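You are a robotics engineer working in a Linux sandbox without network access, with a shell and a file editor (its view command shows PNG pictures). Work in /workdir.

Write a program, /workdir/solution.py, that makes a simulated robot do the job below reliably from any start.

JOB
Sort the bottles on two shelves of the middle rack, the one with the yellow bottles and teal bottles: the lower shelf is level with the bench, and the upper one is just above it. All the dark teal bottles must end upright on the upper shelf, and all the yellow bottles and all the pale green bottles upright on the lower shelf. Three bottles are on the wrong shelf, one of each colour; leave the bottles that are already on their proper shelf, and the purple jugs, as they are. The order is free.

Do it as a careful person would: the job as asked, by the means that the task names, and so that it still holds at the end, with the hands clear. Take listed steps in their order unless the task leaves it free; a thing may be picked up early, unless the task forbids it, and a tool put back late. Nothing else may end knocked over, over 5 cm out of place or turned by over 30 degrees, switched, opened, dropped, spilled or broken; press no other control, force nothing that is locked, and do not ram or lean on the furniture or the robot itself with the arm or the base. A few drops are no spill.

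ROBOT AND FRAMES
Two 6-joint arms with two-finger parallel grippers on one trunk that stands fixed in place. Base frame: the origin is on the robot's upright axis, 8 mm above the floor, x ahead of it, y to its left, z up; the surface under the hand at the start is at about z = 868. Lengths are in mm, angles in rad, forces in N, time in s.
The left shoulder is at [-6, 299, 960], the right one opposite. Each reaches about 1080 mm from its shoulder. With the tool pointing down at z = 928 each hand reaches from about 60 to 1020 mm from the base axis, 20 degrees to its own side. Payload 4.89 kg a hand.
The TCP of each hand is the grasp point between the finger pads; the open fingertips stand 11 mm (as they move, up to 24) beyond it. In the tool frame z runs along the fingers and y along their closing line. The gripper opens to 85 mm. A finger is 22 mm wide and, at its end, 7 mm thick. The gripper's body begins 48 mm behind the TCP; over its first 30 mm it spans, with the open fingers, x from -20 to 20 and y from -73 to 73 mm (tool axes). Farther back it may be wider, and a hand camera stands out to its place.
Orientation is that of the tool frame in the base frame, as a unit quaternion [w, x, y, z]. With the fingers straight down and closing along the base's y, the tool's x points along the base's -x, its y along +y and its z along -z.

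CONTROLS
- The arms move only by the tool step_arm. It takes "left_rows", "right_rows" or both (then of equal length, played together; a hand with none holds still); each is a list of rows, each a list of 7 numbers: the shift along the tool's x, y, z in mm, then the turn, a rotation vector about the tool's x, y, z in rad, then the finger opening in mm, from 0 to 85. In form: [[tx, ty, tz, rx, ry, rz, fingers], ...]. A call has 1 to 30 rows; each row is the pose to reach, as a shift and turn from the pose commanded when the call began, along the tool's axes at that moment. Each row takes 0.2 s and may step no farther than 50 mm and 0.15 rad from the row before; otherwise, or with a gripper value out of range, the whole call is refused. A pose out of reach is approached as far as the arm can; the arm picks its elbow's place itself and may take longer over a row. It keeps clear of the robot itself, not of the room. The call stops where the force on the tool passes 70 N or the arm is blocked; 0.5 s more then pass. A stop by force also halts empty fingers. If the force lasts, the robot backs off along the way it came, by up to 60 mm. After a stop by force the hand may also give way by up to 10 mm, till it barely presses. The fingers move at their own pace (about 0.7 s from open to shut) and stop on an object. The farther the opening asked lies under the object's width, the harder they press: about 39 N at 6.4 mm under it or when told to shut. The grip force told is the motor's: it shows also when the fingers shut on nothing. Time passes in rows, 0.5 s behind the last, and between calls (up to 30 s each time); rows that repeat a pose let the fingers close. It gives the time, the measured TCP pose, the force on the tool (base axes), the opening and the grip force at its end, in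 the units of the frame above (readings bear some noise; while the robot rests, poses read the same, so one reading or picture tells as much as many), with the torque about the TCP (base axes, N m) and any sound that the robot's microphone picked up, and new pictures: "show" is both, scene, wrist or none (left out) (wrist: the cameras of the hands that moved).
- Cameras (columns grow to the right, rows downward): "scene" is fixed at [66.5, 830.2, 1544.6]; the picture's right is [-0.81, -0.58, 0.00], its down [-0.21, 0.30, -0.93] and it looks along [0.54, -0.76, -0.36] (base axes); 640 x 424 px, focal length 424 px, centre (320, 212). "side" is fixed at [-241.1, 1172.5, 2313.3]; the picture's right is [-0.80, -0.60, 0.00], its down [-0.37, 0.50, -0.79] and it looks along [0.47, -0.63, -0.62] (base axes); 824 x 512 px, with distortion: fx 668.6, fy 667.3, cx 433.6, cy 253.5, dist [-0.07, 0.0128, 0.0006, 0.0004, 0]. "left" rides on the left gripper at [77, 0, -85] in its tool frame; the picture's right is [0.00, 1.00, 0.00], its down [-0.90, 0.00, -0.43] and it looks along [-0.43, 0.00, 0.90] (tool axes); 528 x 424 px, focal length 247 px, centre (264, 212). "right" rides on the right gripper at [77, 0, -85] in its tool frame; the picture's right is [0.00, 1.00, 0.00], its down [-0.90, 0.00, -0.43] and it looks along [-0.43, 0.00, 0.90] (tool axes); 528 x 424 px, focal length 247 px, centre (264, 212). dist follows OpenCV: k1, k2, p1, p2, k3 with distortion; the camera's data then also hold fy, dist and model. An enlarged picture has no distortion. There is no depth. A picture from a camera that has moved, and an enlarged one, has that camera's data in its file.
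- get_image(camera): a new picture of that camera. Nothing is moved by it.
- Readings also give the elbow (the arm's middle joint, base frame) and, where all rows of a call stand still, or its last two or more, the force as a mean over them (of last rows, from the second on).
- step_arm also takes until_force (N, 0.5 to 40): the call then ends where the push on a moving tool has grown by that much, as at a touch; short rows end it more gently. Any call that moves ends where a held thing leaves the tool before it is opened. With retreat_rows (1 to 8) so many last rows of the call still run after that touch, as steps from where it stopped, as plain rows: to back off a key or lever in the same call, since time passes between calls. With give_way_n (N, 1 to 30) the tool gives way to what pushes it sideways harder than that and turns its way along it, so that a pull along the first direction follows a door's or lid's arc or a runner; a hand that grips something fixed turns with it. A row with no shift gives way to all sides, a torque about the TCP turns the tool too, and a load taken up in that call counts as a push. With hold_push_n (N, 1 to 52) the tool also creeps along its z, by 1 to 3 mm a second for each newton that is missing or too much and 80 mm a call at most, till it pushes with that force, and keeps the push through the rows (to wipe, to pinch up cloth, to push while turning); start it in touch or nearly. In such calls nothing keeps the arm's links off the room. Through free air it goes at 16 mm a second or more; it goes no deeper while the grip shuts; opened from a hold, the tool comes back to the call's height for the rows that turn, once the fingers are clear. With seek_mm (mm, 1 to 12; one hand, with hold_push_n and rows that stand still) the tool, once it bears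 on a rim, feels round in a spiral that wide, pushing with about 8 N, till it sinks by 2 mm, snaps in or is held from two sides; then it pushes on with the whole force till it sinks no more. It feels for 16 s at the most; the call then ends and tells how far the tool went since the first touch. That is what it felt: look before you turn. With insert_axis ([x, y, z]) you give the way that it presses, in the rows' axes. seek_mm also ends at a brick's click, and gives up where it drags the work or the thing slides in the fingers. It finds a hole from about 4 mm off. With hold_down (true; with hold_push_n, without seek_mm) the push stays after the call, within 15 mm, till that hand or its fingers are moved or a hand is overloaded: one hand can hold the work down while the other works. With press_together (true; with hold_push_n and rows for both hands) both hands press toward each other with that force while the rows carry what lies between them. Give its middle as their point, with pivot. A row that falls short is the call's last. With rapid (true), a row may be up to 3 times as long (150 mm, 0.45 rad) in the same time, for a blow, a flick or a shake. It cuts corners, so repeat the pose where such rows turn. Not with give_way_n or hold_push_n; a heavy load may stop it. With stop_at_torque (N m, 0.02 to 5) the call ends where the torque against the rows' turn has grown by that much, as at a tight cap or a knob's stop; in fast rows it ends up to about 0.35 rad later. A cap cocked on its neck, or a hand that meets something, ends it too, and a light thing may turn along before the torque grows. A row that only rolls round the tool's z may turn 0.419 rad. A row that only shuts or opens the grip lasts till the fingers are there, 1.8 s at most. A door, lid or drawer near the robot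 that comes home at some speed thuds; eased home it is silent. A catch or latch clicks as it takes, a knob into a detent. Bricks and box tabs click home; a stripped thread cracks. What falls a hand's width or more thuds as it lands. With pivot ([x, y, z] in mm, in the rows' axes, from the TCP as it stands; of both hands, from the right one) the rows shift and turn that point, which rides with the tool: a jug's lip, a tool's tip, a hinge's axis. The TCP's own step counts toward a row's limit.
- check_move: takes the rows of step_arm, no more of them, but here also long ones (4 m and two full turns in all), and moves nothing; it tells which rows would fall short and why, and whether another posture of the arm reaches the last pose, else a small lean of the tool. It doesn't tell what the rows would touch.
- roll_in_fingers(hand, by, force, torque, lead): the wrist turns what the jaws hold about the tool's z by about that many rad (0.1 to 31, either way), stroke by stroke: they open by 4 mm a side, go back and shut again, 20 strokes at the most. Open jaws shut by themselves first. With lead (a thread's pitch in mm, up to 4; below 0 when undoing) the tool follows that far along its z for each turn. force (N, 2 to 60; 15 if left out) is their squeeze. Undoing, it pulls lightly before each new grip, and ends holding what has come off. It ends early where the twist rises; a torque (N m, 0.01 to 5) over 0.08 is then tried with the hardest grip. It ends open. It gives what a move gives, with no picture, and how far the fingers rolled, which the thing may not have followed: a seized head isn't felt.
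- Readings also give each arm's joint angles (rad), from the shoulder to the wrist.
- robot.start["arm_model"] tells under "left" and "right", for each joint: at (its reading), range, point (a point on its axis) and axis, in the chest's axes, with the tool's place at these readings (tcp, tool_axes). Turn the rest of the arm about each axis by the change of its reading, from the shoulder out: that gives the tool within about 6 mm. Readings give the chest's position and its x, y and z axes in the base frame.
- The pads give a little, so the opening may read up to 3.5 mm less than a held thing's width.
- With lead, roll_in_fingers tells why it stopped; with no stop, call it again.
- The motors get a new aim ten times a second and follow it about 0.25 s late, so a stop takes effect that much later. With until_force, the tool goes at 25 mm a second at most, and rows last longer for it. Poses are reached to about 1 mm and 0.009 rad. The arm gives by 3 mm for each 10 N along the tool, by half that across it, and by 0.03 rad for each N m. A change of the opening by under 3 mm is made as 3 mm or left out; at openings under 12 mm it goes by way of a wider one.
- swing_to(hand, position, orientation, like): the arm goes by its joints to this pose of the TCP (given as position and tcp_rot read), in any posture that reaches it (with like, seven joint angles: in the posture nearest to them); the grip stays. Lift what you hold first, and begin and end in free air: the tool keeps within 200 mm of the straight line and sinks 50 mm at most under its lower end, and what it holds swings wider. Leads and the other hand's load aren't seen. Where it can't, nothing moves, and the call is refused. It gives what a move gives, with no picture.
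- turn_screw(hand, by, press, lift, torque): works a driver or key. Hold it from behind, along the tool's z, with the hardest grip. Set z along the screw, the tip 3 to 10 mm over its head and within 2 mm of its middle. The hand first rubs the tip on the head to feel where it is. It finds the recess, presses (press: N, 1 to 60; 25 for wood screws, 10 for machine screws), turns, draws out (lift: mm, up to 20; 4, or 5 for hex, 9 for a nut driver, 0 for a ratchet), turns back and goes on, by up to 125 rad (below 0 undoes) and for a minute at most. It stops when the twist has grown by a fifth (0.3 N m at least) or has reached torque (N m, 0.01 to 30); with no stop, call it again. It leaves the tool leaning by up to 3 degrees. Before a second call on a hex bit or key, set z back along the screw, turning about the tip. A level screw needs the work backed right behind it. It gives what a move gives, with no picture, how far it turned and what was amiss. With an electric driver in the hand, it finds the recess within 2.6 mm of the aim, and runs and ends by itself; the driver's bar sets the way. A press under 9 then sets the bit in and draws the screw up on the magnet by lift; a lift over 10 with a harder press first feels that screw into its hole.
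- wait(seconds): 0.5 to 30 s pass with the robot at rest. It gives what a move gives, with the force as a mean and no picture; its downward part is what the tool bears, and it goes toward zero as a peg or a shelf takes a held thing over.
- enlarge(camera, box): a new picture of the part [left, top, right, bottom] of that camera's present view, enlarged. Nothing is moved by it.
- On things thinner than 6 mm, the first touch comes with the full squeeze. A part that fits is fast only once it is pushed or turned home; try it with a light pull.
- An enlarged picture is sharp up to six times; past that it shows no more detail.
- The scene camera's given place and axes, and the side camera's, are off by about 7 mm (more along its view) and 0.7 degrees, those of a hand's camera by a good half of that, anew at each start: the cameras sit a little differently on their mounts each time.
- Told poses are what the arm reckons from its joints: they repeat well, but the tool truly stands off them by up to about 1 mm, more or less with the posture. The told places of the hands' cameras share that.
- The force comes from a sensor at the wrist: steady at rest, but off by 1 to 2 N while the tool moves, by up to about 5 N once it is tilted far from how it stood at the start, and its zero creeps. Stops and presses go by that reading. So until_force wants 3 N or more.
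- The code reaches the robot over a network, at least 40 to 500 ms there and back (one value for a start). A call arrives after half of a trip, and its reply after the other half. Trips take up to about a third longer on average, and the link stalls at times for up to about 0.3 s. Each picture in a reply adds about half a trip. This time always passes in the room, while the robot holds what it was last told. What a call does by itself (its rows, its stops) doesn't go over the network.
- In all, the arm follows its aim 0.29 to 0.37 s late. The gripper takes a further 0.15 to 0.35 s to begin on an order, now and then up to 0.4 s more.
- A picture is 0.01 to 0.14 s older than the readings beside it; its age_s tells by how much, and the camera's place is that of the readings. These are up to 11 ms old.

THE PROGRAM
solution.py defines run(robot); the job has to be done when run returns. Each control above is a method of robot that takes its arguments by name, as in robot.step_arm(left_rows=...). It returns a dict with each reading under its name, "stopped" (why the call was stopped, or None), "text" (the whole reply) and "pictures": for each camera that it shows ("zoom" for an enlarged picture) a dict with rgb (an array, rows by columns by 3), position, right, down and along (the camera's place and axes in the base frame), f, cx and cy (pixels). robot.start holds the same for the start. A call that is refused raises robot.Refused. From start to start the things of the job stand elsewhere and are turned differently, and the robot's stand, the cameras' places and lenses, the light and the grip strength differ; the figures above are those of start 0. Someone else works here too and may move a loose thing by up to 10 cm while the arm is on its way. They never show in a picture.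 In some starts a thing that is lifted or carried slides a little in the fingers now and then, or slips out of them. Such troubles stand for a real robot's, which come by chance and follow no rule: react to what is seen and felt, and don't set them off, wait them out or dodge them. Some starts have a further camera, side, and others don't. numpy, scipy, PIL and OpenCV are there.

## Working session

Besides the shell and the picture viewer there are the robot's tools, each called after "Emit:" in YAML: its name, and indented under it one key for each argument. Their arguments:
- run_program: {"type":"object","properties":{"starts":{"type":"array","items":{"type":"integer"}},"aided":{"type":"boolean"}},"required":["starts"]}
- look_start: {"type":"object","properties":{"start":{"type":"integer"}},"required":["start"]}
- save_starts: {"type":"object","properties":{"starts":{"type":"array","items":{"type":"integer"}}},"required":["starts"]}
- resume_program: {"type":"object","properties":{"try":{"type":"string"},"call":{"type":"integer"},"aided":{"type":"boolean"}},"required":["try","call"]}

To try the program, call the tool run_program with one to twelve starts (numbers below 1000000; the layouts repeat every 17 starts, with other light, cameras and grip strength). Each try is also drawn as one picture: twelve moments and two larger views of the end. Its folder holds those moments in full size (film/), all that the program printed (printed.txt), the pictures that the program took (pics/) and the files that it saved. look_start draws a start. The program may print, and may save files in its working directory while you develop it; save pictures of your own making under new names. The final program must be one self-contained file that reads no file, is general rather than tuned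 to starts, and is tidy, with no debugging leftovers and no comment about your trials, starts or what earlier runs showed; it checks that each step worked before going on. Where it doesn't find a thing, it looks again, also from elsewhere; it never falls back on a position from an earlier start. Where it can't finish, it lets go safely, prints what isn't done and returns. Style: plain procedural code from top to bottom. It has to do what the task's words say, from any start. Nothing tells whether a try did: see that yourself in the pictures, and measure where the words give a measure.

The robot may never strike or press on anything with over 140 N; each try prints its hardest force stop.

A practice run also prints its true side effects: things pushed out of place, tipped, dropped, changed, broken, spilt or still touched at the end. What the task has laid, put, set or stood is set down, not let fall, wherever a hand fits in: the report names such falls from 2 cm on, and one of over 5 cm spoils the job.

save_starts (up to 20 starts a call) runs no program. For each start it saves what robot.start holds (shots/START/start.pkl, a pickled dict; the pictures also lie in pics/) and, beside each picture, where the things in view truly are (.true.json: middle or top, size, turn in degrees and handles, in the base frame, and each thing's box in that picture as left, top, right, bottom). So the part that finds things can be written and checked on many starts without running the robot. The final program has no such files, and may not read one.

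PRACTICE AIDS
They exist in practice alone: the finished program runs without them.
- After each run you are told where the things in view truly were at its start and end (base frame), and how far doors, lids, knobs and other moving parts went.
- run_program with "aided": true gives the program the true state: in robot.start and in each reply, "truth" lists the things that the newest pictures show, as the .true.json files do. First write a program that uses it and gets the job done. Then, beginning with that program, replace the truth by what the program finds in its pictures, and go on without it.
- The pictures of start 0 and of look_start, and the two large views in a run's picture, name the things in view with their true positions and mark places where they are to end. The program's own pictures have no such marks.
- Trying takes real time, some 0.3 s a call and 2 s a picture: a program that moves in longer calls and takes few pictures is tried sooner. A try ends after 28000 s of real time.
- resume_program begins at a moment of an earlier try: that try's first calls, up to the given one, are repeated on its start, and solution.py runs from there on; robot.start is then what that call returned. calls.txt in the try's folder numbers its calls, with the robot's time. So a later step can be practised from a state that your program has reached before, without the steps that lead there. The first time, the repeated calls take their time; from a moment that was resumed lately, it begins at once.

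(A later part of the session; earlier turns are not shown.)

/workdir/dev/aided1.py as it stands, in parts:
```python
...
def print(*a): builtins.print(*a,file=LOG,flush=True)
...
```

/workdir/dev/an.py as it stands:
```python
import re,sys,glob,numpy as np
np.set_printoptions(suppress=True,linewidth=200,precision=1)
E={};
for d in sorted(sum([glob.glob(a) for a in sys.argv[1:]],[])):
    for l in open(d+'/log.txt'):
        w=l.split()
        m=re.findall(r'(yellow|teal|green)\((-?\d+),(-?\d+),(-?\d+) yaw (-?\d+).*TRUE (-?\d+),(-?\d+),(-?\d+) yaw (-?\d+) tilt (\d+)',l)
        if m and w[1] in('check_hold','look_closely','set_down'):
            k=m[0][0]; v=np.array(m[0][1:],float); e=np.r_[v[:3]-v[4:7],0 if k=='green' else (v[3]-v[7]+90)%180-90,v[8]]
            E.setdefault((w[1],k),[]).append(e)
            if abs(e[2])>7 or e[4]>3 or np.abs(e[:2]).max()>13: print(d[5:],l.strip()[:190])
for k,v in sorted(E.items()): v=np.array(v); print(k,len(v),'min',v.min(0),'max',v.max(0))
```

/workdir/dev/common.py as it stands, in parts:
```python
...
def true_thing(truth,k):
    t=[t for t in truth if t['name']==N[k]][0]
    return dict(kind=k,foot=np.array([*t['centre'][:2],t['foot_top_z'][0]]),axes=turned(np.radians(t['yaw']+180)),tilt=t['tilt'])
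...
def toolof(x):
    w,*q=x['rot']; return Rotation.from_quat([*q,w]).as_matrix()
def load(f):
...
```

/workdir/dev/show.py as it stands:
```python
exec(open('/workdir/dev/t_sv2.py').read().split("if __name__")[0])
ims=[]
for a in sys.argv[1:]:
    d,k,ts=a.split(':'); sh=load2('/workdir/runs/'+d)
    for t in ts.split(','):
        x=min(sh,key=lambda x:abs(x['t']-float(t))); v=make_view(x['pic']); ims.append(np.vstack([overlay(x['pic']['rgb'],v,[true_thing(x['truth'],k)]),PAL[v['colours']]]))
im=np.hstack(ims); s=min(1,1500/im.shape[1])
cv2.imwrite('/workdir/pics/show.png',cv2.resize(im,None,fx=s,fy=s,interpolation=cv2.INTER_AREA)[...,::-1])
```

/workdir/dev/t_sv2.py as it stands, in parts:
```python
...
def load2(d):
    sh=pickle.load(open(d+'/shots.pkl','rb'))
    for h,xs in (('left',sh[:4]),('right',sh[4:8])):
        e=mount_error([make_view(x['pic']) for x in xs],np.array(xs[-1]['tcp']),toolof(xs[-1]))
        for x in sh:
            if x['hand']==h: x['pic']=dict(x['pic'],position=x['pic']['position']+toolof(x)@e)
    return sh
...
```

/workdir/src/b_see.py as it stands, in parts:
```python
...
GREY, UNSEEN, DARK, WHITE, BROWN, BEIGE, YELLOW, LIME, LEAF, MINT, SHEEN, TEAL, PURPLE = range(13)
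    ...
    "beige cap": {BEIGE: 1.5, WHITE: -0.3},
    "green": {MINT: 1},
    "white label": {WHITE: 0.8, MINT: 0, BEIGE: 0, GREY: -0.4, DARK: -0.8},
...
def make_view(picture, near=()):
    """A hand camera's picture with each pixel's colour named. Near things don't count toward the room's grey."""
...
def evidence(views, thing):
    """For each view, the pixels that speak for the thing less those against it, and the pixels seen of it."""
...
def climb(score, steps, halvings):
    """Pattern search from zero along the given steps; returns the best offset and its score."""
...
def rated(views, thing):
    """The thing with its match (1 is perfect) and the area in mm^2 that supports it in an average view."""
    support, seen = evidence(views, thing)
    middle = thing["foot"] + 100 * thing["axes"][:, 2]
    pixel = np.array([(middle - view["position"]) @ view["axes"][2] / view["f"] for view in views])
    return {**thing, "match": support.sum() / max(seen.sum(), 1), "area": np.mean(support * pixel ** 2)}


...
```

Emit:
run_program:
  starts: [17,20,26,28,29,30,31,32,33,34,35,36]
  aided: true

```text
start 17: the program ran to its end; ended at 295 s after 161 calls; force stops 0; side effects: none; picture: runs/013_start17/film.png
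truly, at the start (base frame, mm): bathroom cleaner bottle middle [769.0, -9.0, 1355.0], turned 180.0 degrees; centre rack third shelf top [894.0, -79.0, 868.0], turned -92.0 degrees; toilet cleaner bottle middle [793.0, 108.0, 962.0], turned -98.0 degrees; centre rack fourth shelf top [894.0, -79.0, 1242.0], turned -92.0 degrees; bleach bottle middle [772.0, -234.0, 1343.0], turned -144.0 degrees; price card middle [709.0, 143.0, 1575.0], turned -92.0 degrees; toilet cleaner cap middle [766.0, 185.0, 1436.0], turned -95.0 degrees; price card middle [693.0, -389.0, 1576.0], turned -92.0 degrees; bathroom cleaner cap middle [769.0, -9.0, 1468.0], turned 180.0 degrees; toilet cleaner bottle middle [764.0, 165.0, 1336.0], turned -95.0 degrees; bleach cap middle [772.0, -234.0, 1438.0], turned -144.0 degrees
truly, at the end (base frame, mm): bathroom cleaner bottle middle [807.0, 141.0, 981.0], turned -174.0 degrees; centre rack third shelf top [894.0, -79.0, 868.0], turned -92.0 degrees; toilet cleaner bottle middle [797.0, -142.0, 1336.0], turned 180.0 degrees; centre rack fourth shelf top [894.0, -79.0, 1242.0], turned -92.0 degrees; bleach bottle middle [775.0, -82.0, 969.0], turned -138.0 degrees; price card middle [690.0, -492.0, 1207.0], turned -92.0 degrees; floor cleaner jug middle [752.0, -423.0, 1364.0], turned -100.0 degrees; floor cleaner cap middle [753.0, -417.0, 1481.0], turned -100.0 degrees; spray bottle trigger middle [601.0, -718.0, 1094.0], turned to -0.0 degrees (shut 0.0, open 20.0); toilet cleaner cap middle [779.0, 315.0, 1436.0], turned -96.0 degrees; price card middle [713.0, 301.0, 1206.0], turned -92.0 degrees; toilet cleaner bottle middle [777.0, 295.0, 1336.0], turned -96.0 degrees
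truly, parts that move: spray bottle trigger turns from 0 (shut) to 20 (open) degrees: -0 at the start, -0 to -0 on the way, -0 at the end
Trying again: the teal bottle is not between the fingers
Done: the green bottle stands on the lower shelf.
Done: the yellow bottle stands on the lower shelf.
Done: the teal bottle stands on the upper shelf.

start 20: the program ran to its end; ended at 309 s after 150 calls; force stops 0; side effects: none; picture: runs/013_start20/film.png
truly, at the start (base frame, mm): bathroom cleaner bottle middle [799.0, -16.0, 1355.0], turned 37.0 degrees; centre rack third shelf top [904.0, -88.0, 868.0], turned -95.0 degrees; toilet cleaner bottle middle [816.0, 106.0, 961.0], turned -101.0 degrees; centre rack fourth shelf top [904.0, -88.0, 1242.0], turned -95.0 degrees; bleach bottle middle [806.0, -243.0, 1342.0], turned -138.0 degrees; price card middle [734.0, 146.0, 1574.0], turned -95.0 degrees; price card middle [683.0, -385.0, 1575.0], turned -95.0 degrees; toilet cleaner cap middle [793.0, 184.0, 1435.0], turned -98.0 degrees; bathroom cleaner cap middle [799.0, -16.0, 1467.0], turned 37.0 degrees; toilet cleaner bottle middle [790.0, 164.0, 1335.0], turned -98.0 degrees
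truly, at the end (base frame, mm): bathroom cleaner bottle middle [833.0, 138.0, 981.0], turned 49.0 degrees; centre rack third shelf top [904.0, -88.0, 868.0], turned -95.0 degrees; toilet cleaner bottle middle [784.0, -143.0, 1335.0], turned -180.0 degrees; centre rack fourth shelf top [904.0, -88.0, 1242.0], turned -95.0 degrees; bleach bottle middle [789.0, -67.0, 968.0], turned -141.0 degrees; price card middle [674.0, -487.0, 1207.0], turned -95.0 degrees; floor cleaner jug middle [741.0, -422.0, 1363.0], turned -103.0 degrees; floor cleaner cap middle [742.0, -416.0, 1481.0], turned -103.0 degrees; price card middle [683.0, -385.0, 1575.0], turned -95.0 degrees; spray bottle trigger middle [571.0, -707.0, 1093.0], turned to -0.0 degrees (shut 0.0, open 20.0); lavender washing powder box middle [715.0, -436.0, 1705.0], turned -96.0 degrees; price card middle [748.0, 303.0, 1205.0], turned -95.0 degrees; toilet cleaner cap middle [815.0, 313.0, 1435.0], turned -99.0 degrees
truly, parts that move: spray bottle trigger turns from 0 (shut) to 20 (open) degrees: -0 at the start, -0 to -0 on the way, -0 at the end
Done: the green bottle stands on the lower shelf.
Done: the yellow bottle stands on the lower shelf.
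Done: the teal bottle stands on the upper shelf.

start 26: the program ran to its end; ended at 207 s after 127 calls; force stops 0; side effects: none; picture: runs/013_start26/film.png
truly, at the start (base frame, mm): bathroom cleaner bottle middle [779.0, -42.0, 1360.0], turned -59.0 degrees; centre rack third shelf top [909.0, -93.0, 873.0], turned -92.0 degrees; toilet cleaner bottle middle [801.0, 118.0, 966.0], turned -168.0 degrees; centre rack fourth shelf top [909.0, -93.0, 1247.0], turned -92.0 degrees; bleach bottle middle [803.0, -252.0, 1347.0], turned -22.0 degrees; price card middle [732.0, 289.0, 1210.0], turned -92.0 degrees; toilet cleaner bottle middle [795.0, 282.0, 1340.0], turned -96.0 degrees; bathroom cleaner cap middle [791.0, 298.0, 1098.0], turned -88.0 degrees; toilet cleaner bottle middle [781.0, 152.0, 1340.0], turned -95.0 degrees; toilet cleaner cap middle [797.0, 303.0, 1441.0], turned -96.0 degrees; toilet cleaner cap middle [783.0, 173.0, 1441.0], turned -95.0 degrees; bathroom cleaner bottle middle [791.0, 298.0, 986.0], turned -88.0 degrees; toilet cleaner cap middle [821.0, 123.0, 1067.0], turned -168.0 degrees; price card middle [725.0, 131.0, 1579.0], turned -92.0 degrees; bathroom cleaner cap middle [779.0, -42.0, 1472.0], turned -59.0 degrees; price card middle [704.0, -401.0, 1580.0], turned -92.0 degrees
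truly, at the end (base frame, mm): bathroom cleaner bottle middle [823.0, 103.0, 986.0], turned -18.0 degrees; centre rack third shelf top [909.0, -93.0, 873.0], turned -92.0 degrees; toilet cleaner bottle middle [815.0, -181.0, 1340.0], turned -175.0 degrees; centre rack fourth shelf top [909.0, -93.0, 1247.0], turned -92.0 degrees; bleach bottle middle [806.0, -92.0, 973.0], turned -14.0 degrees; price card middle [700.0, -504.0, 1212.0], turned -92.0 degrees; floor cleaner jug middle [764.0, -435.0, 1368.0], turned -100.0 degrees; price card middle [704.0, -401.0, 1580.0], turned -92.0 degrees; floor cleaner cap middle [765.0, -430.0, 1486.0], turned -100.0 degrees; spray bottle trigger middle [609.0, -729.0, 1098.0], turned to -0.0 degrees (shut 0.0, open 20.0); price card middle [732.0, 289.0, 1210.0], turned -92.0 degrees; toilet cleaner cap middle [797.0, 303.0, 1441.0], turned -96.0 degrees; lavender washing powder box middle [739.0, -451.0, 1710.0], turned -93.0 degrees; toilet cleaner bottle middle [795.0, 282.0, 1340.0], turned -96.0 degrees
truly, parts that move: spray bottle trigger turns from 0 (shut) to 20 (open) degrees: -0 at the start, -0 to -0 on the way, -0 at the end
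Done: the green bottle stands on the lower shelf.
Done: the yellow bottle stands on the lower shelf.
Done: the teal bottle stands on the upper shelf.

start 28: the program ran to its end; ended at 263 s after 148 calls; force stops 0; side effects: none; picture: runs/013_start28/film.png
truly, at the start (base frame, mm): bathroom cleaner bottle middle [771.0, 118.0, 1370.0], turned 50.0 degrees; centre rack third shelf top [893.0, -6.0, 883.0], turned -88.0 degrees; toilet cleaner bottle middle [779.0, 174.0, 976.0], turned -94.0 degrees; centre rack fourth shelf top [893.0, -6.0, 1257.0], turned -88.0 degrees; bleach bottle middle [800.0, -173.0, 1357.0], turned -18.0 degrees; price card middle [692.0, 203.0, 1589.0], turned -88.0 degrees; toilet cleaner cap middle [746.0, 249.0, 1451.0], turned -91.0 degrees; price card middle [714.0, -330.0, 1590.0], turned -88.0 degrees; toilet cleaner bottle middle [746.0, 228.0, 1350.0], turned -91.0 degrees; bathroom cleaner cap middle [771.0, 118.0, 1482.0], turned 50.0 degrees
truly, at the end (base frame, mm): bathroom cleaner bottle middle [765.0, 228.0, 996.0], turned 16.0 degrees; centre rack third shelf top [893.0, -6.0, 883.0], turned -88.0 degrees; toilet cleaner bottle middle [778.0, -41.0, 1350.0], turned -171.0 degrees; bleach bottle middle [773.0, -12.0, 983.0], turned -12.0 degrees; price card middle [718.0, -432.0, 1222.0], turned -88.0 degrees; price card middle [686.0, 361.0, 1220.0], turned -88.0 degrees; toilet cleaner cap middle [750.0, 379.0, 1451.0], turned -92.0 degrees; toilet cleaner bottle middle [750.0, 359.0, 1350.0], turned -92.0 degrees; spray bottle trigger middle [646.0, -664.0, 1108.0], turned to -0.0 degrees (shut 0.0, open 20.0); floor cleaner jug middle [776.0, -359.0, 1378.0], turned -96.0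 degrees; price card middle [714.0, -330.0, 1590.0], turned -88.0 degrees; floor cleaner cap middle [777.0, -353.0, 1496.0], turned -96.0 degrees; toilet cleaner cap middle [746.0, 249.0, 1451.0], turned -91.0 degrees; toilet cleaner bottle middle [746.0, 228.0, 1350.0], turned -91.0 degrees
truly, parts that move: spray bottle trigger turns from 0 (shut) to 20 (open) degrees: -0 at the start, -0 to -0 on the way, -0 at the end
Done: the green bottle stands on the lower shelf.
Done: the yellow bottle stands on the lower shelf.
Done: the teal bottle stands on the upper shelf.

start 29: the program ran to its end; ended at 286 s after 145 calls; force stops 0; side effects: none; picture: runs/013_start29/film.png
truly, at the start (base frame, mm): bathroom cleaner bottle middle [737.0, -25.0, 1369.0], turned -82.0 degrees; centre rack third shelf top [900.0, -98.0, 882.0], turned -96.0 degrees; toilet cleaner bottle middle [817.0, 77.0, 975.0], turned -95.0 degrees; bleach bottle middle [785.0, -251.0, 1356.0], turned -26.0 degrees; price card middle [745.0, 293.0, 1219.0], turned -96.0 degrees; toilet cleaner bottle middle [808.0, 283.0, 1349.0], turned -100.0 degrees; bathroom cleaner cap middle [805.0, 299.0, 1107.0], turned -92.0 degrees; toilet cleaner bottle middle [787.0, 154.0, 1349.0], turned -99.0 degrees; toilet cleaner cap middle [790.0, 174.0, 1450.0], turned -99.0 degrees; toilet cleaner cap middle [812.0, 303.0, 1450.0], turned -100.0 degrees; bathroom cleaner bottle middle [805.0, 299.0, 995.0], turned -92.0 degrees; toilet cleaner cap middle [819.0, 97.0, 1076.0], turned -95.0 degrees; price card middle [678.0, -394.0, 1589.0], turned -96.0 degrees; bathroom cleaner cap middle [737.0, -25.0, 1481.0], turned -82.0 degrees; price card middle [730.0, 136.0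, 1588.0], turned -96.0 degrees
truly, at the end (base frame, mm): bathroom cleaner bottle middle [827.0, 105.0, 995.0], turned -83.0 degrees; centre rack third shelf top [900.0, -98.0, 882.0], turned -96.0 degrees; toilet cleaner bottle middle [797.0, -181.0, 1349.0], turned 175.0 degrees; centre rack fourth shelf top [900.0, -98.0, 1256.0], turned -96.0 degrees; bleach bottle middle [782.0, -86.0, 982.0], turned -20.0 degrees; price card middle [668.0, -496.0, 1221.0], turned -96.0 degrees; floor cleaner jug middle [736.0, -432.0, 1377.0], turned -104.0 degrees; floor cleaner cap middle [737.0, -426.0, 1495.0], turned -104.0 degrees; price card middle [678.0, -394.0, 1589.0], turned -96.0 degrees; spray bottle trigger middle [565.0, -716.0, 1107.0], turned to -0.0 degrees (shut 0.0, open 20.0); lavender washing powder box middle [710.0, -446.0, 1719.0], turned -96.0 degrees; price card middle [745.0, 293.0, 1219.0], turned -96.0 degrees; toilet cleaner cap middle [812.0, 303.0, 1450.0], turned -100.0 degrees
truly, parts that move: spray bottle trigger turns from 0 (shut) to 20 (open) degrees: -0 at the start, -0 to -0 on the way, -0 at the end
Done: the green bottle stands on the lower shelf.
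Done: the yellow bottle stands on the lower shelf.
Done: the teal bottle stands on the upper shelf.

start 30: the program ran to its end; ended at 300 s after 150 calls; force stops 0; side effects: none; picture: runs/013_start30/film.png
truly, at the start (base frame, mm): bathroom cleaner bottle middle [791.0, 103.0, 1360.0], turned 141.0 degrees; centre rack third shelf top [879.0, 11.0, 873.0], turned -87.0 degrees; toilet cleaner bottle middle [764.0, 190.0, 966.0], turned -93.0 degrees; centre rack fourth shelf top [879.0, 11.0, 1247.0], turned -87.0 degrees; bleach bottle middle [788.0, -157.0, 1347.0], turned -17.0 degrees; price card middle [677.0, 219.0, 1580.0], turned -87.0 degrees; price card middle [702.0, -314.0, 1580.0], turned -87.0 degrees; toilet cleaner cap middle [731.0, 265.0, 1441.0], turned -90.0 degrees; bleach cap middle [788.0, -157.0, 1443.0], turned -17.0 degrees; toilet cleaner bottle middle [731.0, 244.0, 1340.0], turned -90.0 degrees; lemon washing powder box middle [726.0, -46.0, 1710.0], turned -87.0 degrees; lemon washing powder box middle [732.0, -200.0, 1710.0], turned -87.0 degrees; toilet cleaner cap middle [734.0, 395.0, 1441.0], turned -91.0 degrees
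truly, at the end (base frame, mm): bathroom cleaner bottle middle [777.0, 226.0, 986.0], turned -180.0 degrees; centre rack third shelf top [879.0, 11.0, 873.0], turned -87.0 degrees; toilet cleaner bottle middle [766.0, -16.0, 1340.0], turned -172.0 degrees; bleach bottle middle [763.0, 0.0, 973.0], turned -11.0 degrees; toilet cleaner cap middle [734.0, 395.0, 1441.0], turned -91.0 degrees; price card middle [670.0, 376.0, 1211.0], turned -87.0 degrees; toilet cleaner bottle middle [734.0, 375.0, 1340.0], turned -91.0 degrees; price card middle [707.0, -416.0, 1212.0], turned -87.0 degrees; spray bottle trigger middle [636.0, -649.0, 1098.0], turned to -0.0 degrees (shut 0.0, open 20.0); floor cleaner jug middle [765.0, -342.0, 1368.0], turned -95.0 degrees; price card middle [702.0, -314.0, 1580.0], turned -87.0 degrees; toilet cleaner cap middle [731.0, 265.0, 1441.0], turned -90.0 degrees; toilet cleaner bottle middle [731.0, 244.0, 1340.0], turned -90.0 degrees; lavender washing powder box middle [703.0, 414.0, 1710.0], turned -87.0 degrees; price card middle [677.0, 219.0, 1580.0], turned -87.0 degrees; bathroom cleaner cap middle [728.0, 390.0, 1098.0], turned -83.0 degrees
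truly, parts that move: spray bottle trigger turns from 0 (shut) to 20 (open) degrees: -0 at the start, -0 to -0 on the way, -0 at the end
Done: the green bottle stands on the lower shelf.
Done: the yellow bottle stands on the lower shelf.
Done: the teal bottle stands on the upper shelf.

start 31: the program ran to its end; ended at 208 s after 129 calls; force stops 0; side effects: none; picture: runs/013_start31/film.png
truly, at the start (base frame, mm): bathroom cleaner bottle middle [832.0, 179.0, 1362.0], turned -168.0 degrees; centre rack third shelf top [945.0, 96.0, 875.0], turned -84.0 degrees; toilet cleaner bottle middle [821.0, 249.0, 968.0], turned -178.0 degrees; centre rack fourth shelf top [945.0, 96.0, 1249.0], turned -84.0 degrees; bleach bottle middle [862.0, -77.0, 1349.0], turned -14.0 degrees; price card middle [733.0, 292.0, 1582.0], turned -84.0 degrees; price card middle [785.0, -238.0, 1582.0], turned -84.0 degrees
truly, at the end (base frame, mm): bathroom cleaner bottle middle [832.0, 283.0, 988.0], turned -172.0 degrees; centre rack third shelf top [945.0, 96.0, 875.0], turned -84.0 degrees; toilet cleaner bottle middle [835.0, 41.0, 1342.0], turned 169.0 degrees; bleach bottle middle [828.0, 86.0, 975.0], turned -27.0 degrees; price card middle [717.0, 450.0, 1213.0], turned -84.0 degrees; toilet cleaner cap middle [780.0, 472.0, 1443.0], turned -88.0 degrees; toilet cleaner bottle middle [781.0, 452.0, 1342.0], turned -88.0 degrees; toilet cleaner cap middle [784.0, 341.0, 1443.0], turned -87.0 degrees; toilet cleaner bottle middle [785.0, 321.0, 1342.0], turned -87.0 degrees; spray bottle trigger middle [737.0, -576.0, 1100.0], turned to -0.0 degrees (shut 0.0, open 20.0); price card middle [733.0, 292.0, 1582.0], turned -84.0 degrees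; lavender washing powder box middle [748.0, 489.0, 1712.0], turned -84.0 degrees; price card middle [795.0, -340.0, 1214.0], turned -84.0 degrees
truly, parts that move: spray bottle trigger turns from 0 (shut) to 20 (open) degrees: -0 at the start, -0 to -0 on the way, -0 at the end
Done: the green bottle stands on the lower shelf.
Done: the yellow bottle stands on the lower shelf.
Done: the teal bottle stands on the upper shelf.

start 32: the program ran to its end; ended at 283 s after 152 calls; force stops 0; side effects: none; picture: runs/013_start32/film.png
truly, at the start (base frame, mm): bathroom cleaner bottle middle [753.0, 95.0, 1369.0], turned 11.0 degrees; centre rack third shelf top [890.0, 24.0, 882.0], turned -85.0 degrees; toilet cleaner bottle middle [757.0, 187.0, 975.0], turned -120.0 degrees; centre rack fourth shelf top [890.0, 24.0, 1256.0], turned -85.0 degrees; bleach bottle middle [805.0, -147.0, 1356.0], turned -15.0 degrees; price card middle [680.0, 224.0, 1589.0], turned -85.0 degrees; toilet cleaner cap middle [732.0, 272.0, 1450.0], turned -88.0 degrees; bathroom cleaner cap middle [753.0, 95.0, 1481.0], turned 11.0 degrees; price card middle [725.0, -307.0, 1589.0], turned -85.0 degrees; toilet cleaner bottle middle [732.0, 251.0, 1349.0], turned -88.0 degrees; lemon washing powder box middle [724.0, 114.0, 1719.0], turned -86.0 degrees; lavender washing powder box middle [713.0, 267.0, 1719.0], turned -84.0 degrees; bleach cap middle [805.0, -147.0, 1452.0], turned -15.0 degrees; toilet cleaner cap middle [730.0, 403.0, 1450.0], turned -89.0 degrees
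truly, at the end (base frame, mm): bathroom cleaner bottle middle [777.0, 237.0, 995.0], turned 8.0 degrees; centre rack third shelf top [890.0, 24.0, 882.0], turned -85.0 degrees; toilet cleaner bottle middle [775.0, -33.0, 1349.0], turned -168.0 degrees; centre rack fourth shelf top [890.0, 24.0, 1256.0], turned -85.0 degrees; bleach bottle middle [768.0, 24.0, 982.0], turned -12.0 degrees; toilet cleaner cap middle [730.0, 403.0, 1450.0], turned -89.0 degrees; price card middle [666.0, 381.0, 1220.0], turned -85.0 degrees; toilet cleaner bottle middle [730.0, 382.0, 1349.0], turned -89.0 degrees; price card middle [734.0, -410.0, 1221.0], turned -85.0 degrees; spray bottle trigger middle [673.0, -645.0, 1107.0], turned to -0.0 degrees (shut 0.0, open 20.0); toilet cleaner cap middle [732.0, 272.0, 1450.0], turned -88.0 degrees; floor cleaner jug middle [789.0, -334.0, 1377.0], turned -93.0 degrees; price card middle [725.0, -307.0, 1589.0], turned -85.0 degrees; toilet cleaner bottle middle [732.0, 251.0, 1349.0], turned -88.0 degrees; floor cleaner cap middle [789.0, -328.0, 1495.0], turned -93.0 degrees; lavender washing powder box middle [698.0, 420.0, 1719.0], turned -85.0 degrees
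truly, parts that move: spray bottle trigger turns from 0 (shut) to 20 (open) degrees: -0 at the start, -0 to -0 on the way, -0 at the end
Done: the green bottle stands on the lower shelf.
Done: the yellow bottle stands on the lower shelf.
Done: the teal bottle stands on the upper shelf.

start 33: the program ran to its end; ended at 331 s after 174 calls; force stops 0; side effects: none; picture: runs/013_start33/film.png
truly, at the start (base frame, mm): bathroom cleaner bottle middle [912.0, -56.0, 1360.0], turned -124.0 degrees; centre rack third shelf top [1001.0, -180.0, 873.0], turned -93.0 degrees; toilet cleaner bottle middle [906.0, -14.0, 966.0], turned -92.0 degrees; centre rack fourth shelf top [1001.0, -180.0, 1247.0], turned -93.0 degrees; bleach bottle middle [948.0, -334.0, 1347.0], turned -57.0 degrees; price card middle [830.0, 204.0, 1210.0], turned -93.0 degrees; toilet cleaner bottle middle [894.0, 196.0, 1340.0], turned -97.0 degrees; bathroom cleaner cap middle [889.0, 212.0, 1098.0], turned -89.0 degrees; toilet cleaner bottle middle [877.0, 66.0, 1340.0], turned -96.0 degrees; toilet cleaner cap middle [896.0, 217.0, 1441.0], turned -97.0 degrees
truly, at the end (base frame, mm): bathroom cleaner bottle middle [917.0, -28.0, 986.0], turned -176.0 degrees; centre rack third shelf top [1001.0, -180.0, 873.0], turned -93.0 degrees; toilet cleaner bottle middle [880.0, -221.0, 1340.0], turned -174.0 degrees; bleach bottle middle [909.0, -180.0, 973.0], turned -63.0 degrees; price card middle [786.0, -588.0, 1212.0], turned -93.0 degrees; price card middle [791.0, -486.0, 1580.0], turned -93.0 degrees; floor cleaner jug middle [850.0, -520.0, 1368.0], turned -101.0 degrees; floor cleaner cap middle [851.0, -515.0, 1486.0], turned -101.0 degrees
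Done: the green bottle stands on the lower shelf.
Done: the yellow bottle stands on the lower shelf.
Done: the teal bottle stands on the upper shelf.

start 34: the program ran to its end; ended at 269 s after 148 calls; force stops 0; side effects: none; picture: runs/013_start34/film.png
truly, at the start (base frame, mm): bathroom cleaner bottle middle [769.0, -9.0, 1355.0], turned 180.0 degrees; centre rack third shelf top [894.0, -79.0, 868.0], turned -92.0 degrees; toilet cleaner bottle middle [793.0, 108.0, 962.0], turned -98.0 degrees; centre rack fourth shelf top [894.0, -79.0, 1242.0], turned -92.0 degrees; bleach bottle middle [772.0, -234.0, 1343.0], turned -144.0 degrees; price card middle [709.0, 143.0, 1575.0], turned -92.0 degrees; toilet cleaner cap middle [766.0, 185.0, 1436.0], turned -95.0 degrees; bathroom cleaner cap middle [769.0, -9.0, 1468.0], turned 180.0 degrees; price card middle [693.0, -389.0, 1576.0], turned -92.0 degrees; toilet cleaner bottle middle [764.0, 165.0, 1336.0], turned -95.0 degrees; bleach cap middle [772.0, -234.0, 1438.0], turned -144.0 degrees; lemon washing powder box middle [740.0, 29.0, 1706.0], turned -92.0 degrees
truly, at the end (base frame, mm): bathroom cleaner bottle middle [806.0, 141.0, 981.0], turned -176.0 degrees; centre rack third shelf top [894.0, -79.0, 868.0], turned -92.0 degrees; toilet cleaner bottle middle [797.0, -143.0, 1336.0], turned -179.0 degrees; centre rack fourth shelf top [894.0, -79.0, 1242.0], turned -92.0 degrees; bleach bottle middle [786.0, -84.0, 969.0], turned -138.0 degrees; price card middle [690.0, -492.0, 1207.0], turned -92.0 degrees; floor cleaner jug middle [752.0, -423.0, 1364.0], turned -100.0 degrees; price card middle [693.0, -389.0, 1576.0], turned -92.0 degrees; floor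 cleaner cap middle [753.0, -417.0, 1481.0], turned -100.0 degrees; spray bottle trigger middle [601.0, -718.0, 1094.0], turned to -0.0 degrees (shut 0.0, open 20.0); toilet cleaner cap middle [779.0, 315.0, 1436.0], turned -96.0 degrees; price card middle [713.0, 301.0, 1206.0], turned -92.0 degrees; toilet cleaner bottle middle [777.0, 295.0, 1336.0], turned -96.0 degrees; lavender washing powder box middle [728.0, -439.0, 1706.0], turned -92.0 degrees
truly, parts that move: spray bottle trigger turns from 0 (shut) to 20 (open) degrees: -0 at the start, -0 to -0 on the way, -0 at the end
Done: the green bottle stands on the lower shelf.
Done: the yellow bottle stands on the lower shelf.
Done: the teal bottle stands on the upper shelf.

start 35: the program ran to its end; ended at 234 s after 141 calls; force stops 0; side effects: none; picture: runs/013_start35/film.png
truly, at the start (base frame, mm): bathroom cleaner bottle middle [741.0, -160.0, 1355.0], turned 76.0 degrees; centre rack third shelf top [897.0, -225.0, 868.0], turned -91.0 degrees; toilet cleaner bottle middle [802.0, -61.0, 961.0], turned 126.0 degrees; centre rack fourth shelf top [897.0, -225.0, 1242.0], turned -91.0 degrees; bleach bottle middle [851.0, -380.0, 1342.0], turned -82.0 degrees; price card middle [711.0, 152.0, 1205.0], turned -91.0 degrees; toilet cleaner bottle middle [774.0, 147.0, 1335.0], turned -95.0 degrees; bathroom cleaner cap middle [769.0, 162.0, 1093.0], turned -87.0 degrees; toilet cleaner cap middle [776.0, 167.0, 1436.0], turned -95.0 degrees; measuring jug middle [637.0, 454.0, 940.0], turned -91.0 degrees; toilet cleaner bottle middle [763.0, 16.0, 1335.0], turned -94.0 degrees; bathroom cleaner bottle middle [769.0, 162.0, 981.0], turned -87.0 degrees; toilet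 cleaner cap middle [765.0, 37.0, 1436.0], turned -94.0 degrees
truly, at the end (base frame, mm): bathroom cleaner bottle middle [782.0, -14.0, 981.0], turned 90.0 degrees; centre rack third shelf top [897.0, -225.0, 868.0], turned -91.0 degrees; toilet cleaner bottle middle [809.0, -297.0, 1335.0], turned -177.0 degrees; centre rack fourth shelf top [897.0, -225.0, 1242.0], turned -91.0 degrees; bleach bottle middle [804.0, -209.0, 968.0], turned -76.0 degrees; price card middle [700.0, -539.0, 1575.0], turned -91.0 degrees; floor cleaner jug middle [761.0, -571.0, 1363.0], turned -99.0 degrees; floor cleaner cap middle [761.0, -566.0, 1481.0], turned -99.0 degrees; price card middle [699.0, -641.0, 1207.0], turned -91.0 degrees; lavender washing powder box middle [736.0, -587.0, 1705.0], turned -91.0 degrees; lemon washing powder box middle [736.0, -427.0, 1705.0], turned -90.0 degrees
Done: the green bottle stands on the lower shelf.
Done: the yellow bottle stands on the lower shelf.
Done: the teal bottle stands on the upper shelf.

start 36: the program ran to its end; ended at 199 s after 126 calls; force stops 0; side effects: none; picture: runs/013_start36/film.png
truly, at the start (base frame, mm): bathroom cleaner bottle middle [737.0, 157.0, 1370.0], turned 107.0 degrees; centre rack third shelf top [879.0, 106.0, 883.0], turned -83.0 degrees; toilet cleaner bottle middle [740.0, 257.0, 976.0], turned -121.0 degrees; bleach bottle middle [800.0, -69.0, 1357.0], turned -13.0 degrees; price card middle [739.0, -334.0, 1222.0], turned -83.0 degrees; floor cleaner jug middle [791.0, -256.0, 1378.0], turned -91.0 degrees; spray bottle trigger middle [686.0, -571.0, 1108.0], turned to -0.0 degrees (shut 0.0, open 20.0); bleach cap middle [843.0, -278.0, 1078.0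], turned -43.0 degrees; floor cleaner cap middle [788.0, -68.0, 1122.0], turned -91.0 degrees; price card middle [662.0, 297.0, 1589.0], turned -83.0 degrees; sponge middle [635.0, -151.0, 899.0]; floor cleaner cap middle [791.0, -250.0, 1496.0], turned -91.0 degrees; toilet cleaner cap middle [712.0, 347.0, 1451.0], turned -86.0 degrees; bleach bottle middle [843.0, -278.0, 983.0], turned -43.0 degrees; floor cleaner jug middle [788.0, -74.0, 1004.0], turned -91.0 degrees; price card middle [727.0, -232.0, 1590.0], turned -83.0 degrees
truly, at the end (base frame, mm): bathroom cleaner bottle middle [764.0, 283.0, 996.0], turned 101.0 degrees; centre rack third shelf top [879.0, 106.0, 883.0], turned -83.0 degrees; toilet cleaner bottle middle [782.0, -16.0, 1350.0], turned -166.0 degrees; bleach bottle middle [762.0, 84.0, 983.0], turned -16.0 degrees; toilet cleaner cap middle [706.0, 478.0, 1451.0], turned -87.0 degrees; price card middle [643.0, 454.0, 1220.0], turned -83.0 degrees; toilet cleaner bottle middle [707.0, 457.0, 1350.0], turned -87.0 degrees; toilet cleaner cap middle [712.0, 347.0, 1451.0], turned -86.0 degrees; toilet cleaner bottle middle [714.0, 327.0, 1350.0], turned -86.0 degrees; price card middle [662.0, 297.0, 1589.0], turned -83.0 degrees; spray bottle trigger middle [686.0, -571.0, 1108.0], turned to -0.0 degrees (shut 0.0, open 20.0); bathroom cleaner cap middle [700.0, 472.0, 1108.0], turned -79.0 degrees; lavender washing powder box middle [673.0, 494.0, 1720.0], turned -83.0 degrees; price card middle [739.0, -334.0, 1222.0], turned -83.0 degrees
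truly, parts that move: spray bottle trigger turns from 0 (shut) to 20 (open) degrees: -0 at the start, -0 to -0 on the way, -0 at the end
Done: the green bottle stands on the lower shelf.
Done: the yellow bottle stands on the lower shelf.
Done: the teal bottle stands on the upper shelf.
```

```bash
cd /workdir && grep -E "STOP|SOUND" runs/013*/log.txt | cut -c1-250; grep -B5 let_go runs/013_start17/log.txt | cut -c1-150; python3 dev/an.py 'runs/013*' | tail -n 22; grep -c -E "slid -[12345][0-9]" runs/013*/log.txt | tr '\n' ' '; grep "check_spot False" runs/01[23]*/log.txt
```

```text
108 next_move {worth:-78.08 thing:teal(791,107,868 yaw 75 up 1.0 m 0.65) hand:right pitch:0.00 yaw:0.12 opening:75.00 must_turn:True spot:793,-143,124
108 best_turn [left -0.17 0.37 -0.68]   TRUE 793,108,868 yaw 82 tilt 0 
121 shift_seen [2,0,-2 0.69]   
123 shift_seen [0,0,2 0.71]   
128 shift_seen [-25,-6,22 0.66]   
130 let_go 796,128,1052   
013_start17 90 check_hold -  w 59.2 gf 44 Fz -4.5 hold(slid -30,0,94 bias -4,-0,26)green(868,-85,855 yaw 5 up 1.0 m 0.00)  TRUE 775,-82,884 yaw 42 tilt 0
013_start17 97 set_down green(868,-85,869 yaw 5 up 1.0 m 0.00)   TRUE 775,-82,868 yaw 42 tilt 0
013_start26 69 check_hold -  w 60.4 gf 25 Fz -5.9 hold(slid 1,0,-16 bias -2,1,19)green(787,-249,1268 yaw 0 up 1.0 m 0.00)  TRUE 803,-253,1266 yaw 158 tilt 0
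013_start26 72 check_hold -  w 60.4 gf 24 Fz -5.5 hold(slid 0,0,-16 bias -2,1,19)green(617,-216,1288 yaw 0 up 1.0 m 0.00)  TRUE 633,-220,1286 yaw 158 tilt 0
013_start26 79 check_hold -  w 60.4 gf 25 Fz -5.2 hold(slid 1,0,-16 bias -2,1,19)green(623,-83,917 yaw 9 up 1.0 m 0.00)  TRUE 640,-84,914 yaw 167 tilt 0
013_start26 83 check_hold -  w 60.4 gf 24 Fz -5.7 hold(slid 1,0,-16 bias -2,1,19)green(788,-92,891 yaw 8 up 1.0 m 0.00)  TRUE 806,-92,888 yaw 166 tilt 0
013_start26 89 set_down green(789,-92,875 yaw 8 up 1.0 m 0.00)   TRUE 806,-92,873 yaw 166 tilt 0
013_start33 78 check_hold -  w 60.5 gf 31 Fz -8.9 hold(slid -2,0,38 bias -1,-0,7)green(986,-333,1271 yaw 0 up 1.0 m 0.00)  TRUE 949,-334,1266 yaw 123 tilt 0
013_start34 85 check_hold -  w 61.2 gf 25 Fz -6.6 hold(slid 1,0,-13 bias -3,0,16)green(606,-78,908 yaw 6 up 1.0 m 0.00)  TRUE 620,-79,906 yaw 43 tilt 0
013_start34 88 check_hold -  w 61.2 gf 24 Fz -6.2 hold(slid 1,0,-13 bias -3,0,16)green(771,-83,884 yaw 5 up 1.0 m 0.00)  TRUE 785,-84,883 yaw 42 tilt 0
013_start34 95 set_down green(772,-83,868 yaw 6 up 1.0 m 0.00)   TRUE 786,-84,868 yaw 42 tilt 0
013_start35 89 check_hold -  w 59.5 gf 28 Fz -6.6 hold(slid -4,0,32 bias -3,0,3)green(835,-206,881 yaw 5 up 1.0 m 0.00)  TRUE 804,-208,883 yaw 104 tilt 0
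013_start35 95 set_down green(835,-207,869 yaw 5 up 1.0 m 0.00)   TRUE 804,-209,868 yaw 104 tilt 0
('check_hold', 'green') 48 min [-18.  -3. -29.   0.   0.] max [93.  4.  7.  0.  1.]
('check_hold', 'teal') 49 min [-9. -7. -3. -4.  0.] max [2. 2. 2. 3. 2.]
('check_hold', 'yellow') 53 min [ -6.  -3.  -4. -35.   0.] max [10.  2.  3. 16.  1.]
('look_closely', 'green') 36 min [-3. -2.  1.  0.  0.] max [2. 2. 6. 0. 0.]
('look_closely', 'teal') 47 min [-8. -3. -2. -7.  0.] max [0. 3. 4. 1. 0.]
('look_closely', 'yellow') 26 min [-6. -2. -2. -5.  0.] max [1. 3. 4. 6. 0.]
('set_down', 'green') 12 min [-17.  -3.   0.   0.   0.] max [93.  2.  5.  0.  0.]
('set_down', 'teal') 21 min [ -9.  -2.   0. -10.   0.] max [2. 8. 5. 1. 0.]
('set_down', 'yellow') 13 min [ -6.  -2.   0. -35.   0.] max [12.  1.  5. 15.  0.]
runs/013_start17/log.txt:1 runs/013_start20/log.txt:0 runs/013_start26/log.txt:0 runs/013_start28/log.txt:0 runs/013_start29/log.txt:0 runs/013_start30/log.txt:5 runs/013_start31/log.txt:5 runs/013_start32/log.txt:0 runs/013_start33/log.txt:0 runs/013_start34/log.txt:0 runs/013_start35/log.txt:0 runs/013_start36/log.txt:0 
```

```bash
cd /workdir && sed -i "s/v=make_view(x\['pic'\]); ims/v=make_view(x['pic'],[true_thing(x['truth'],k)]); ims/" dev/show.py && python3 dev/show.py 013_start17:green:90 013_start33:green:78 013_start26:green:67 013_start17:teal:128; grep -h "yellow" runs/013_start{26,30,28}/log.txt | grep -E "take|check_hold" | cut -c1-170 | head -n 18
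```

```text
163 check_hold -  w 48.6 gf 24 Fz -9.0 hold(slid -1,0,1 bias 6,-5,2)yellow(778,-42,1266 yaw 146 up 1.0 m 0.00)  TRUE 780,-44,1267 yaw 131 tilt 0 
167 check_hold -  w 48.6 gf 25 Fz -9.0 hold(slid 0,0,0 bias 6,-5,2)yellow(628,58,1287 yaw 146 up 1.0 m 0.00)  TRUE 631,58,1287 yaw 131 tilt 0 
173 check_hold -  w 48.3 gf 23 Fz -8.2 hold(slid 0,0,2 bias 6,-5,2)yellow(633,112,916 yaw 178 up 1.0 m 0.00)  TRUE 635,112,915 yaw 162 tilt 0 
177 check_hold -  w 48.3 gf 23 Fz -8.4 hold(slid -1,0,1 bias 6,-5,2)yellow(821,103,891 yaw 177 up 1.0 m 0.00)  TRUE 823,104,892 yaw 162 tilt 0 
244 check_hold -  w 43.3 gf 41 Fz 0.3 hold(slid -24,0,10 bias 4,-0,4)yellow(800,103,1243 yaw -38 up 1.0 m 0.00)  TRUE 790,104,1247 yaw -4 tilt 1 
247 check_hold -  w 43.3 gf 41 Fz -5.3 hold(slid -25,0,10 bias 4,-0,4)yellow(790,104,1267 yaw -38 up 1.0 m 0.00)  TRUE 781,104,1271 yaw -3 tilt 1 
251 check_hold -  w 42.9 gf 41 Fz -4.9 hold(slid -24,0,11 bias 4,-0,4)yellow(594,106,1289 yaw -38 up 1.0 m 0.00)  TRUE 584,107,1292 yaw -3 tilt 1 
259 check_hold -  w 42.9 gf 41 Fz -4.6 hold(slid -23,0,2 bias 4,-0,4)yellow(581,218,916 yaw -35 up 1.0 m 0.00)  TRUE 580,219,918 yaw -1 tilt 1 
264 check_hold -  w 42.9 gf 41 Fz -5.5 hold(slid -24,0,11 bias 4,-0,4)yellow(788,225,891 yaw -35 up 1.0 m 0.00)  TRUE 778,226,894 yaw -1 tilt 1 
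216 check_hold -  w 42.5 gf 35 Fz -4.1 hold(slid 0,0,0 bias 8,0,4)yellow(770,119,1277 yaw -140 up 1.0 m 0.00)  TRUE 770,118,1276 yaw -138 tilt 0 
221 check_hold -  w 42.5 gf 35 Fz -4.1 hold(slid -1,0,-2 bias 8,0,4)yellow(604,-18,1296 yaw -140 up 1.0 m 0.00)  TRUE 606,-17,1296 yaw -138 tilt 1 
228 check_hold -  w 42.5 gf 35 Fz -2.8 hold(slid -1,0,-2 bias 8,0,4)yellow(598,189,926 yaw -166 up 1.0 m 0.00)  TRUE 600,188,927 yaw -164 tilt 0 
232 check_hold -  w 42.5 gf 35 Fz -3.4 hold(slid -2,0,-4 bias 8,0,4)yellow(761,228,901 yaw -166 up 1.0 m 0.00)  TRUE 764,228,902 yaw -164 tilt 0 
```

View /workdir/pics/show.png

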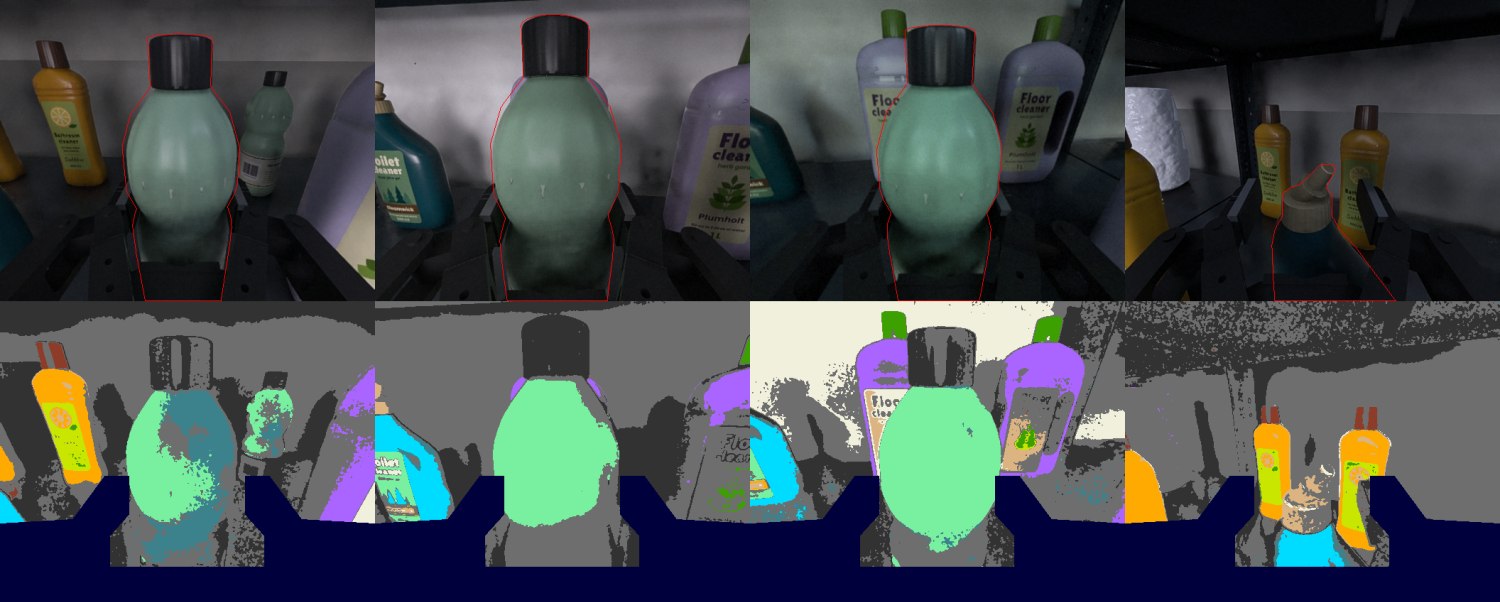

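```bash
cd /workdir && for d in 013_start30 013_start31; do grep -E "take|check_hold" runs/$d/log.txt | grep -m1 -B1 -A1 -E "slid -[12345][0-9]" | cut -c1-170; done; cat > dev/t_hold.py <<'EOF'
exec(open('/workdir/dev/t_sv2.py').read().split("if __name__")[0])
import re,os
def holds(pats):
    C=[]
    for d in sorted(sum([glob.glob(a) for a in pats],[])):
        c='/tmp/hold_'+os.path.basename(d)+'.pkl'
        if not os.path.exists(c):
            sh=load2(d); R=[]; cur=None; kind=None
            for l in open(d+'/log.txt'):
                w=l.split()
                if w[1]=='next_move' and 'thing:' in l: kind=re.search(r'thing:(\w+)',l)[1]
                if w[1] in('take','check_hold'):
                    x=min(sh,key=lambda x:abs(x['t']-int(w[0]))); T=true_thing(x['truth'],kind); v=make_view(x['pic'],[T]); del v['bright']
                    if w[1]=='take': cur=[]; R.append(cur)
                    cur.append((d[5:]+':'+kind+':'+w[0],v,T,np.array(x['tcp']),toolof(x),x['w']))
            pickle.dump(R,open(c,'wb'))
        C+=pickle.load(open(c,'rb'))
    return [c for c in C if c[0][5]>36]
def est(view,thing,tool,mode):
    if 'mask' in mode:
        view={**view,'colours':view['colours'].copy()}; view['colours'][int(view['centre'][1]+0.14*view['f']):]=UNSEEN
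    sh=lambda o:{**thing,'foot':thing['foot']+tool@o}
    if '1d' in mode:
        offs=[np.array([s,0,0.]) for s in np.arange(-66,15,1.5)]
        o=max(offs,key=lambda o:evidence([view],sh(o))[0].sum())
    else:
        o=climb(lambda o:evidence([view],sh(o))[0].sum(),[[0,4,0],[6,0,0],[0,0,6],[-3,0,6]],4)[0]
    return o,rated([view],sh(o))['match']
if __name__=='__main__':
  C=holds(sys.argv[1:]); rng=np.random.default_rng(0)
  for mode in ('free','free mask','1d','1d mask'):
    E={}
    for c in C:
        _,v,T,tcp,tool,w=c[0]; f0=tool.T@(T['foot']-tcp); ax=tool.T@T['axes']; fe=f0+rng.normal(0,[2,1,3])
        b,_=est(v,{**T,'foot':tcp+tool@fe},tool,mode)
        for name,v,T,tcp,tool,w in c[1:]:
            o,m=est(v,dict(kind=T['kind'],foot=tcp+tool@(fe+b),axes=tool@ax),tool,mode)
            e=o-(tool.T@(T['foot']-tcp)-f0); E.setdefault(T['kind'],[]).append(np.r_[e[0],e[2],m*100])
            if mode=='1d mask' and abs(e[0])>4: print('   ',name,o,e,m)
    for k,v in E.items(): v=np.array(v); print(mode,k,len(v),'sd',v.std(0)[:2],'min',v.min(0),'max',v.max(0))
EOF
sed -i 's/"green": {MINT: 1},/"green": {MINT: 1, SHEEN: 0},/' src/b_see.py; python3 dev/t_hold.py 'runs/01[23]*' 'runs/009*' 'runs/007_start3'
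```

```text
241 take hold(slid 0,0,0 bias 4,-0,4)  w 60.1 gf 41 Fz 0.8   TRUE 788,104,1247 yaw -27 tilt 1 
244 check_hold -  w 43.3 gf 41 Fz 0.3 hold(slid -24,0,10 bias 4,-0,4)yellow(800,103,1243 yaw -38 up 1.0 m 0.00)  TRUE 790,104,1247 yaw -4 tilt 1 
247 check_hold -  w 43.3 gf 41 Fz -5.3 hold(slid -25,0,10 bias 4,-0,4)yellow(790,104,1267 yaw -38 up 1.0 m 0.00)  TRUE 781,104,1271 yaw -3 tilt 1 
115 take hold(slid 0,0,0 bias 2,0,5)  w 47.1 gf 41 Fz 1.9   TRUE 822,249,875 yaw 1 tilt 0 
118 check_hold -  w 46.4 gf 40 Fz -3.9 hold(slid -21,0,-2 bias 2,0,5)teal(815,250,875 yaw 0 up 1.0 m 0.00)  TRUE 822,249,876 yaw 0 tilt 0 
120 check_hold -  w 46.4 gf 40 Fz -4.2 hold(slid -22,0,-1 bias 2,0,5)teal(818,249,896 yaw 0 up 1.0 m 0.00)  TRUE 824,248,897 yaw 0 tilt 1 
free yellow 124 sd [1.9 2.2] min [-7.  -6.4 65.1] max [ 2.1 10.1 96.4]
free green 120 sd [0.8 4.6] min [ -2.9 -15.5   8.7] max [ 3.  38.2 78.8]
free teal 112 sd [0.9 1.8] min [-2.1 -5.2 25.4] max [  3.7   5.3 121.7]
free mask yellow 124 sd [1.8 2.1] min [-7.4 -9.1 65.5] max [  1.6   4.8 109.6]
free mask green 120 sd [0.8 4. ] min [ -1.4 -28.6   7.3] max [ 3.8  4.4 80.7]
free mask teal 112 sd [1.1 2.5] min [ -2.6 -11.   97.8] max [  5.2   4.9 127.2]
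1d yellow 124 sd [1.9 0.8] min [-7.5 -3.2 51.8] max [ 2.2  2.  98.5]
1d green 120 sd [0.9 1.2] min [-2.1 -3.5  3.1] max [ 3.9  4.9 75. ]
1d teal 112 sd [1.4 3.8] min [ -2.1 -23.   12.2] max [  7.9   4.9 122.7]
    007_start3:yellow:79 [-24.   0.   0.] [-5.8 -0.3  1.1] 0.9160106382978723
    007_start3:yellow:81 [-22.5   0.    0. ] [-4.3  0.2  0.4] 0.9056366047745358
    007_start3:yellow:86 [-24.   0.   0.] [-4.5 -0.5  0.9] 0.9462960500066498
    007_start3:yellow:93 [-24.   0.   0.] [-4.3 -0.3  0.2] 0.9937458504846634
    007_start3:yellow:97 [-24.   0.   0.] [-5.5 -0.7 -0.3] 0.8960796846702886
    012_start11:teal:188 [-40.5   0.    0. ] [  8.9  -0.8 -23. ] 0.7272780854234688
    012_start11:teal:196 [-40.5   0.    0. ] [  9.4   0.5 -22.4] 0.7068965517241379
    012_start11:teal:200 [-40.5   0.    0. ] [  9.8   0.2 -21.8] 0.6071183307273817
    012_start11:yellow:251 [-10.5   0.    0. ] [-6.4 -0.3 -1.1] 0.7361216390957328
    012_start11:yellow:252 [-9.  0.  0.] [-5.1  0.2  0.6] 0.7421720920956412
    012_start11:yellow:257 [-9.  0.  0.] [-4.5 -0.3 -0.5] 0.6353996916978639
    012_start27:yellow:219 [-15.   0.   0.] [-4.5 -0.4  0.9] 0.9451638042142493
    012_start27:yellow:224 [-21.   0.   0.] [-5.9 -0.8  2. ] 0.9379584829093179
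1d mask yellow 124 sd [1.8 0.8] min [-6.4 -3.2 63.5] max [  2.9   2.  113.1]
1d mask green 120 sd [0.8 1.2] min [-2.1 -3.5  4.7] max [ 3.2  4.9 81.6]
1d mask teal 112 sd [1.7 3.8] min [ -2.1 -23.   60.7] max [  9.8   4.9 125.6]
```

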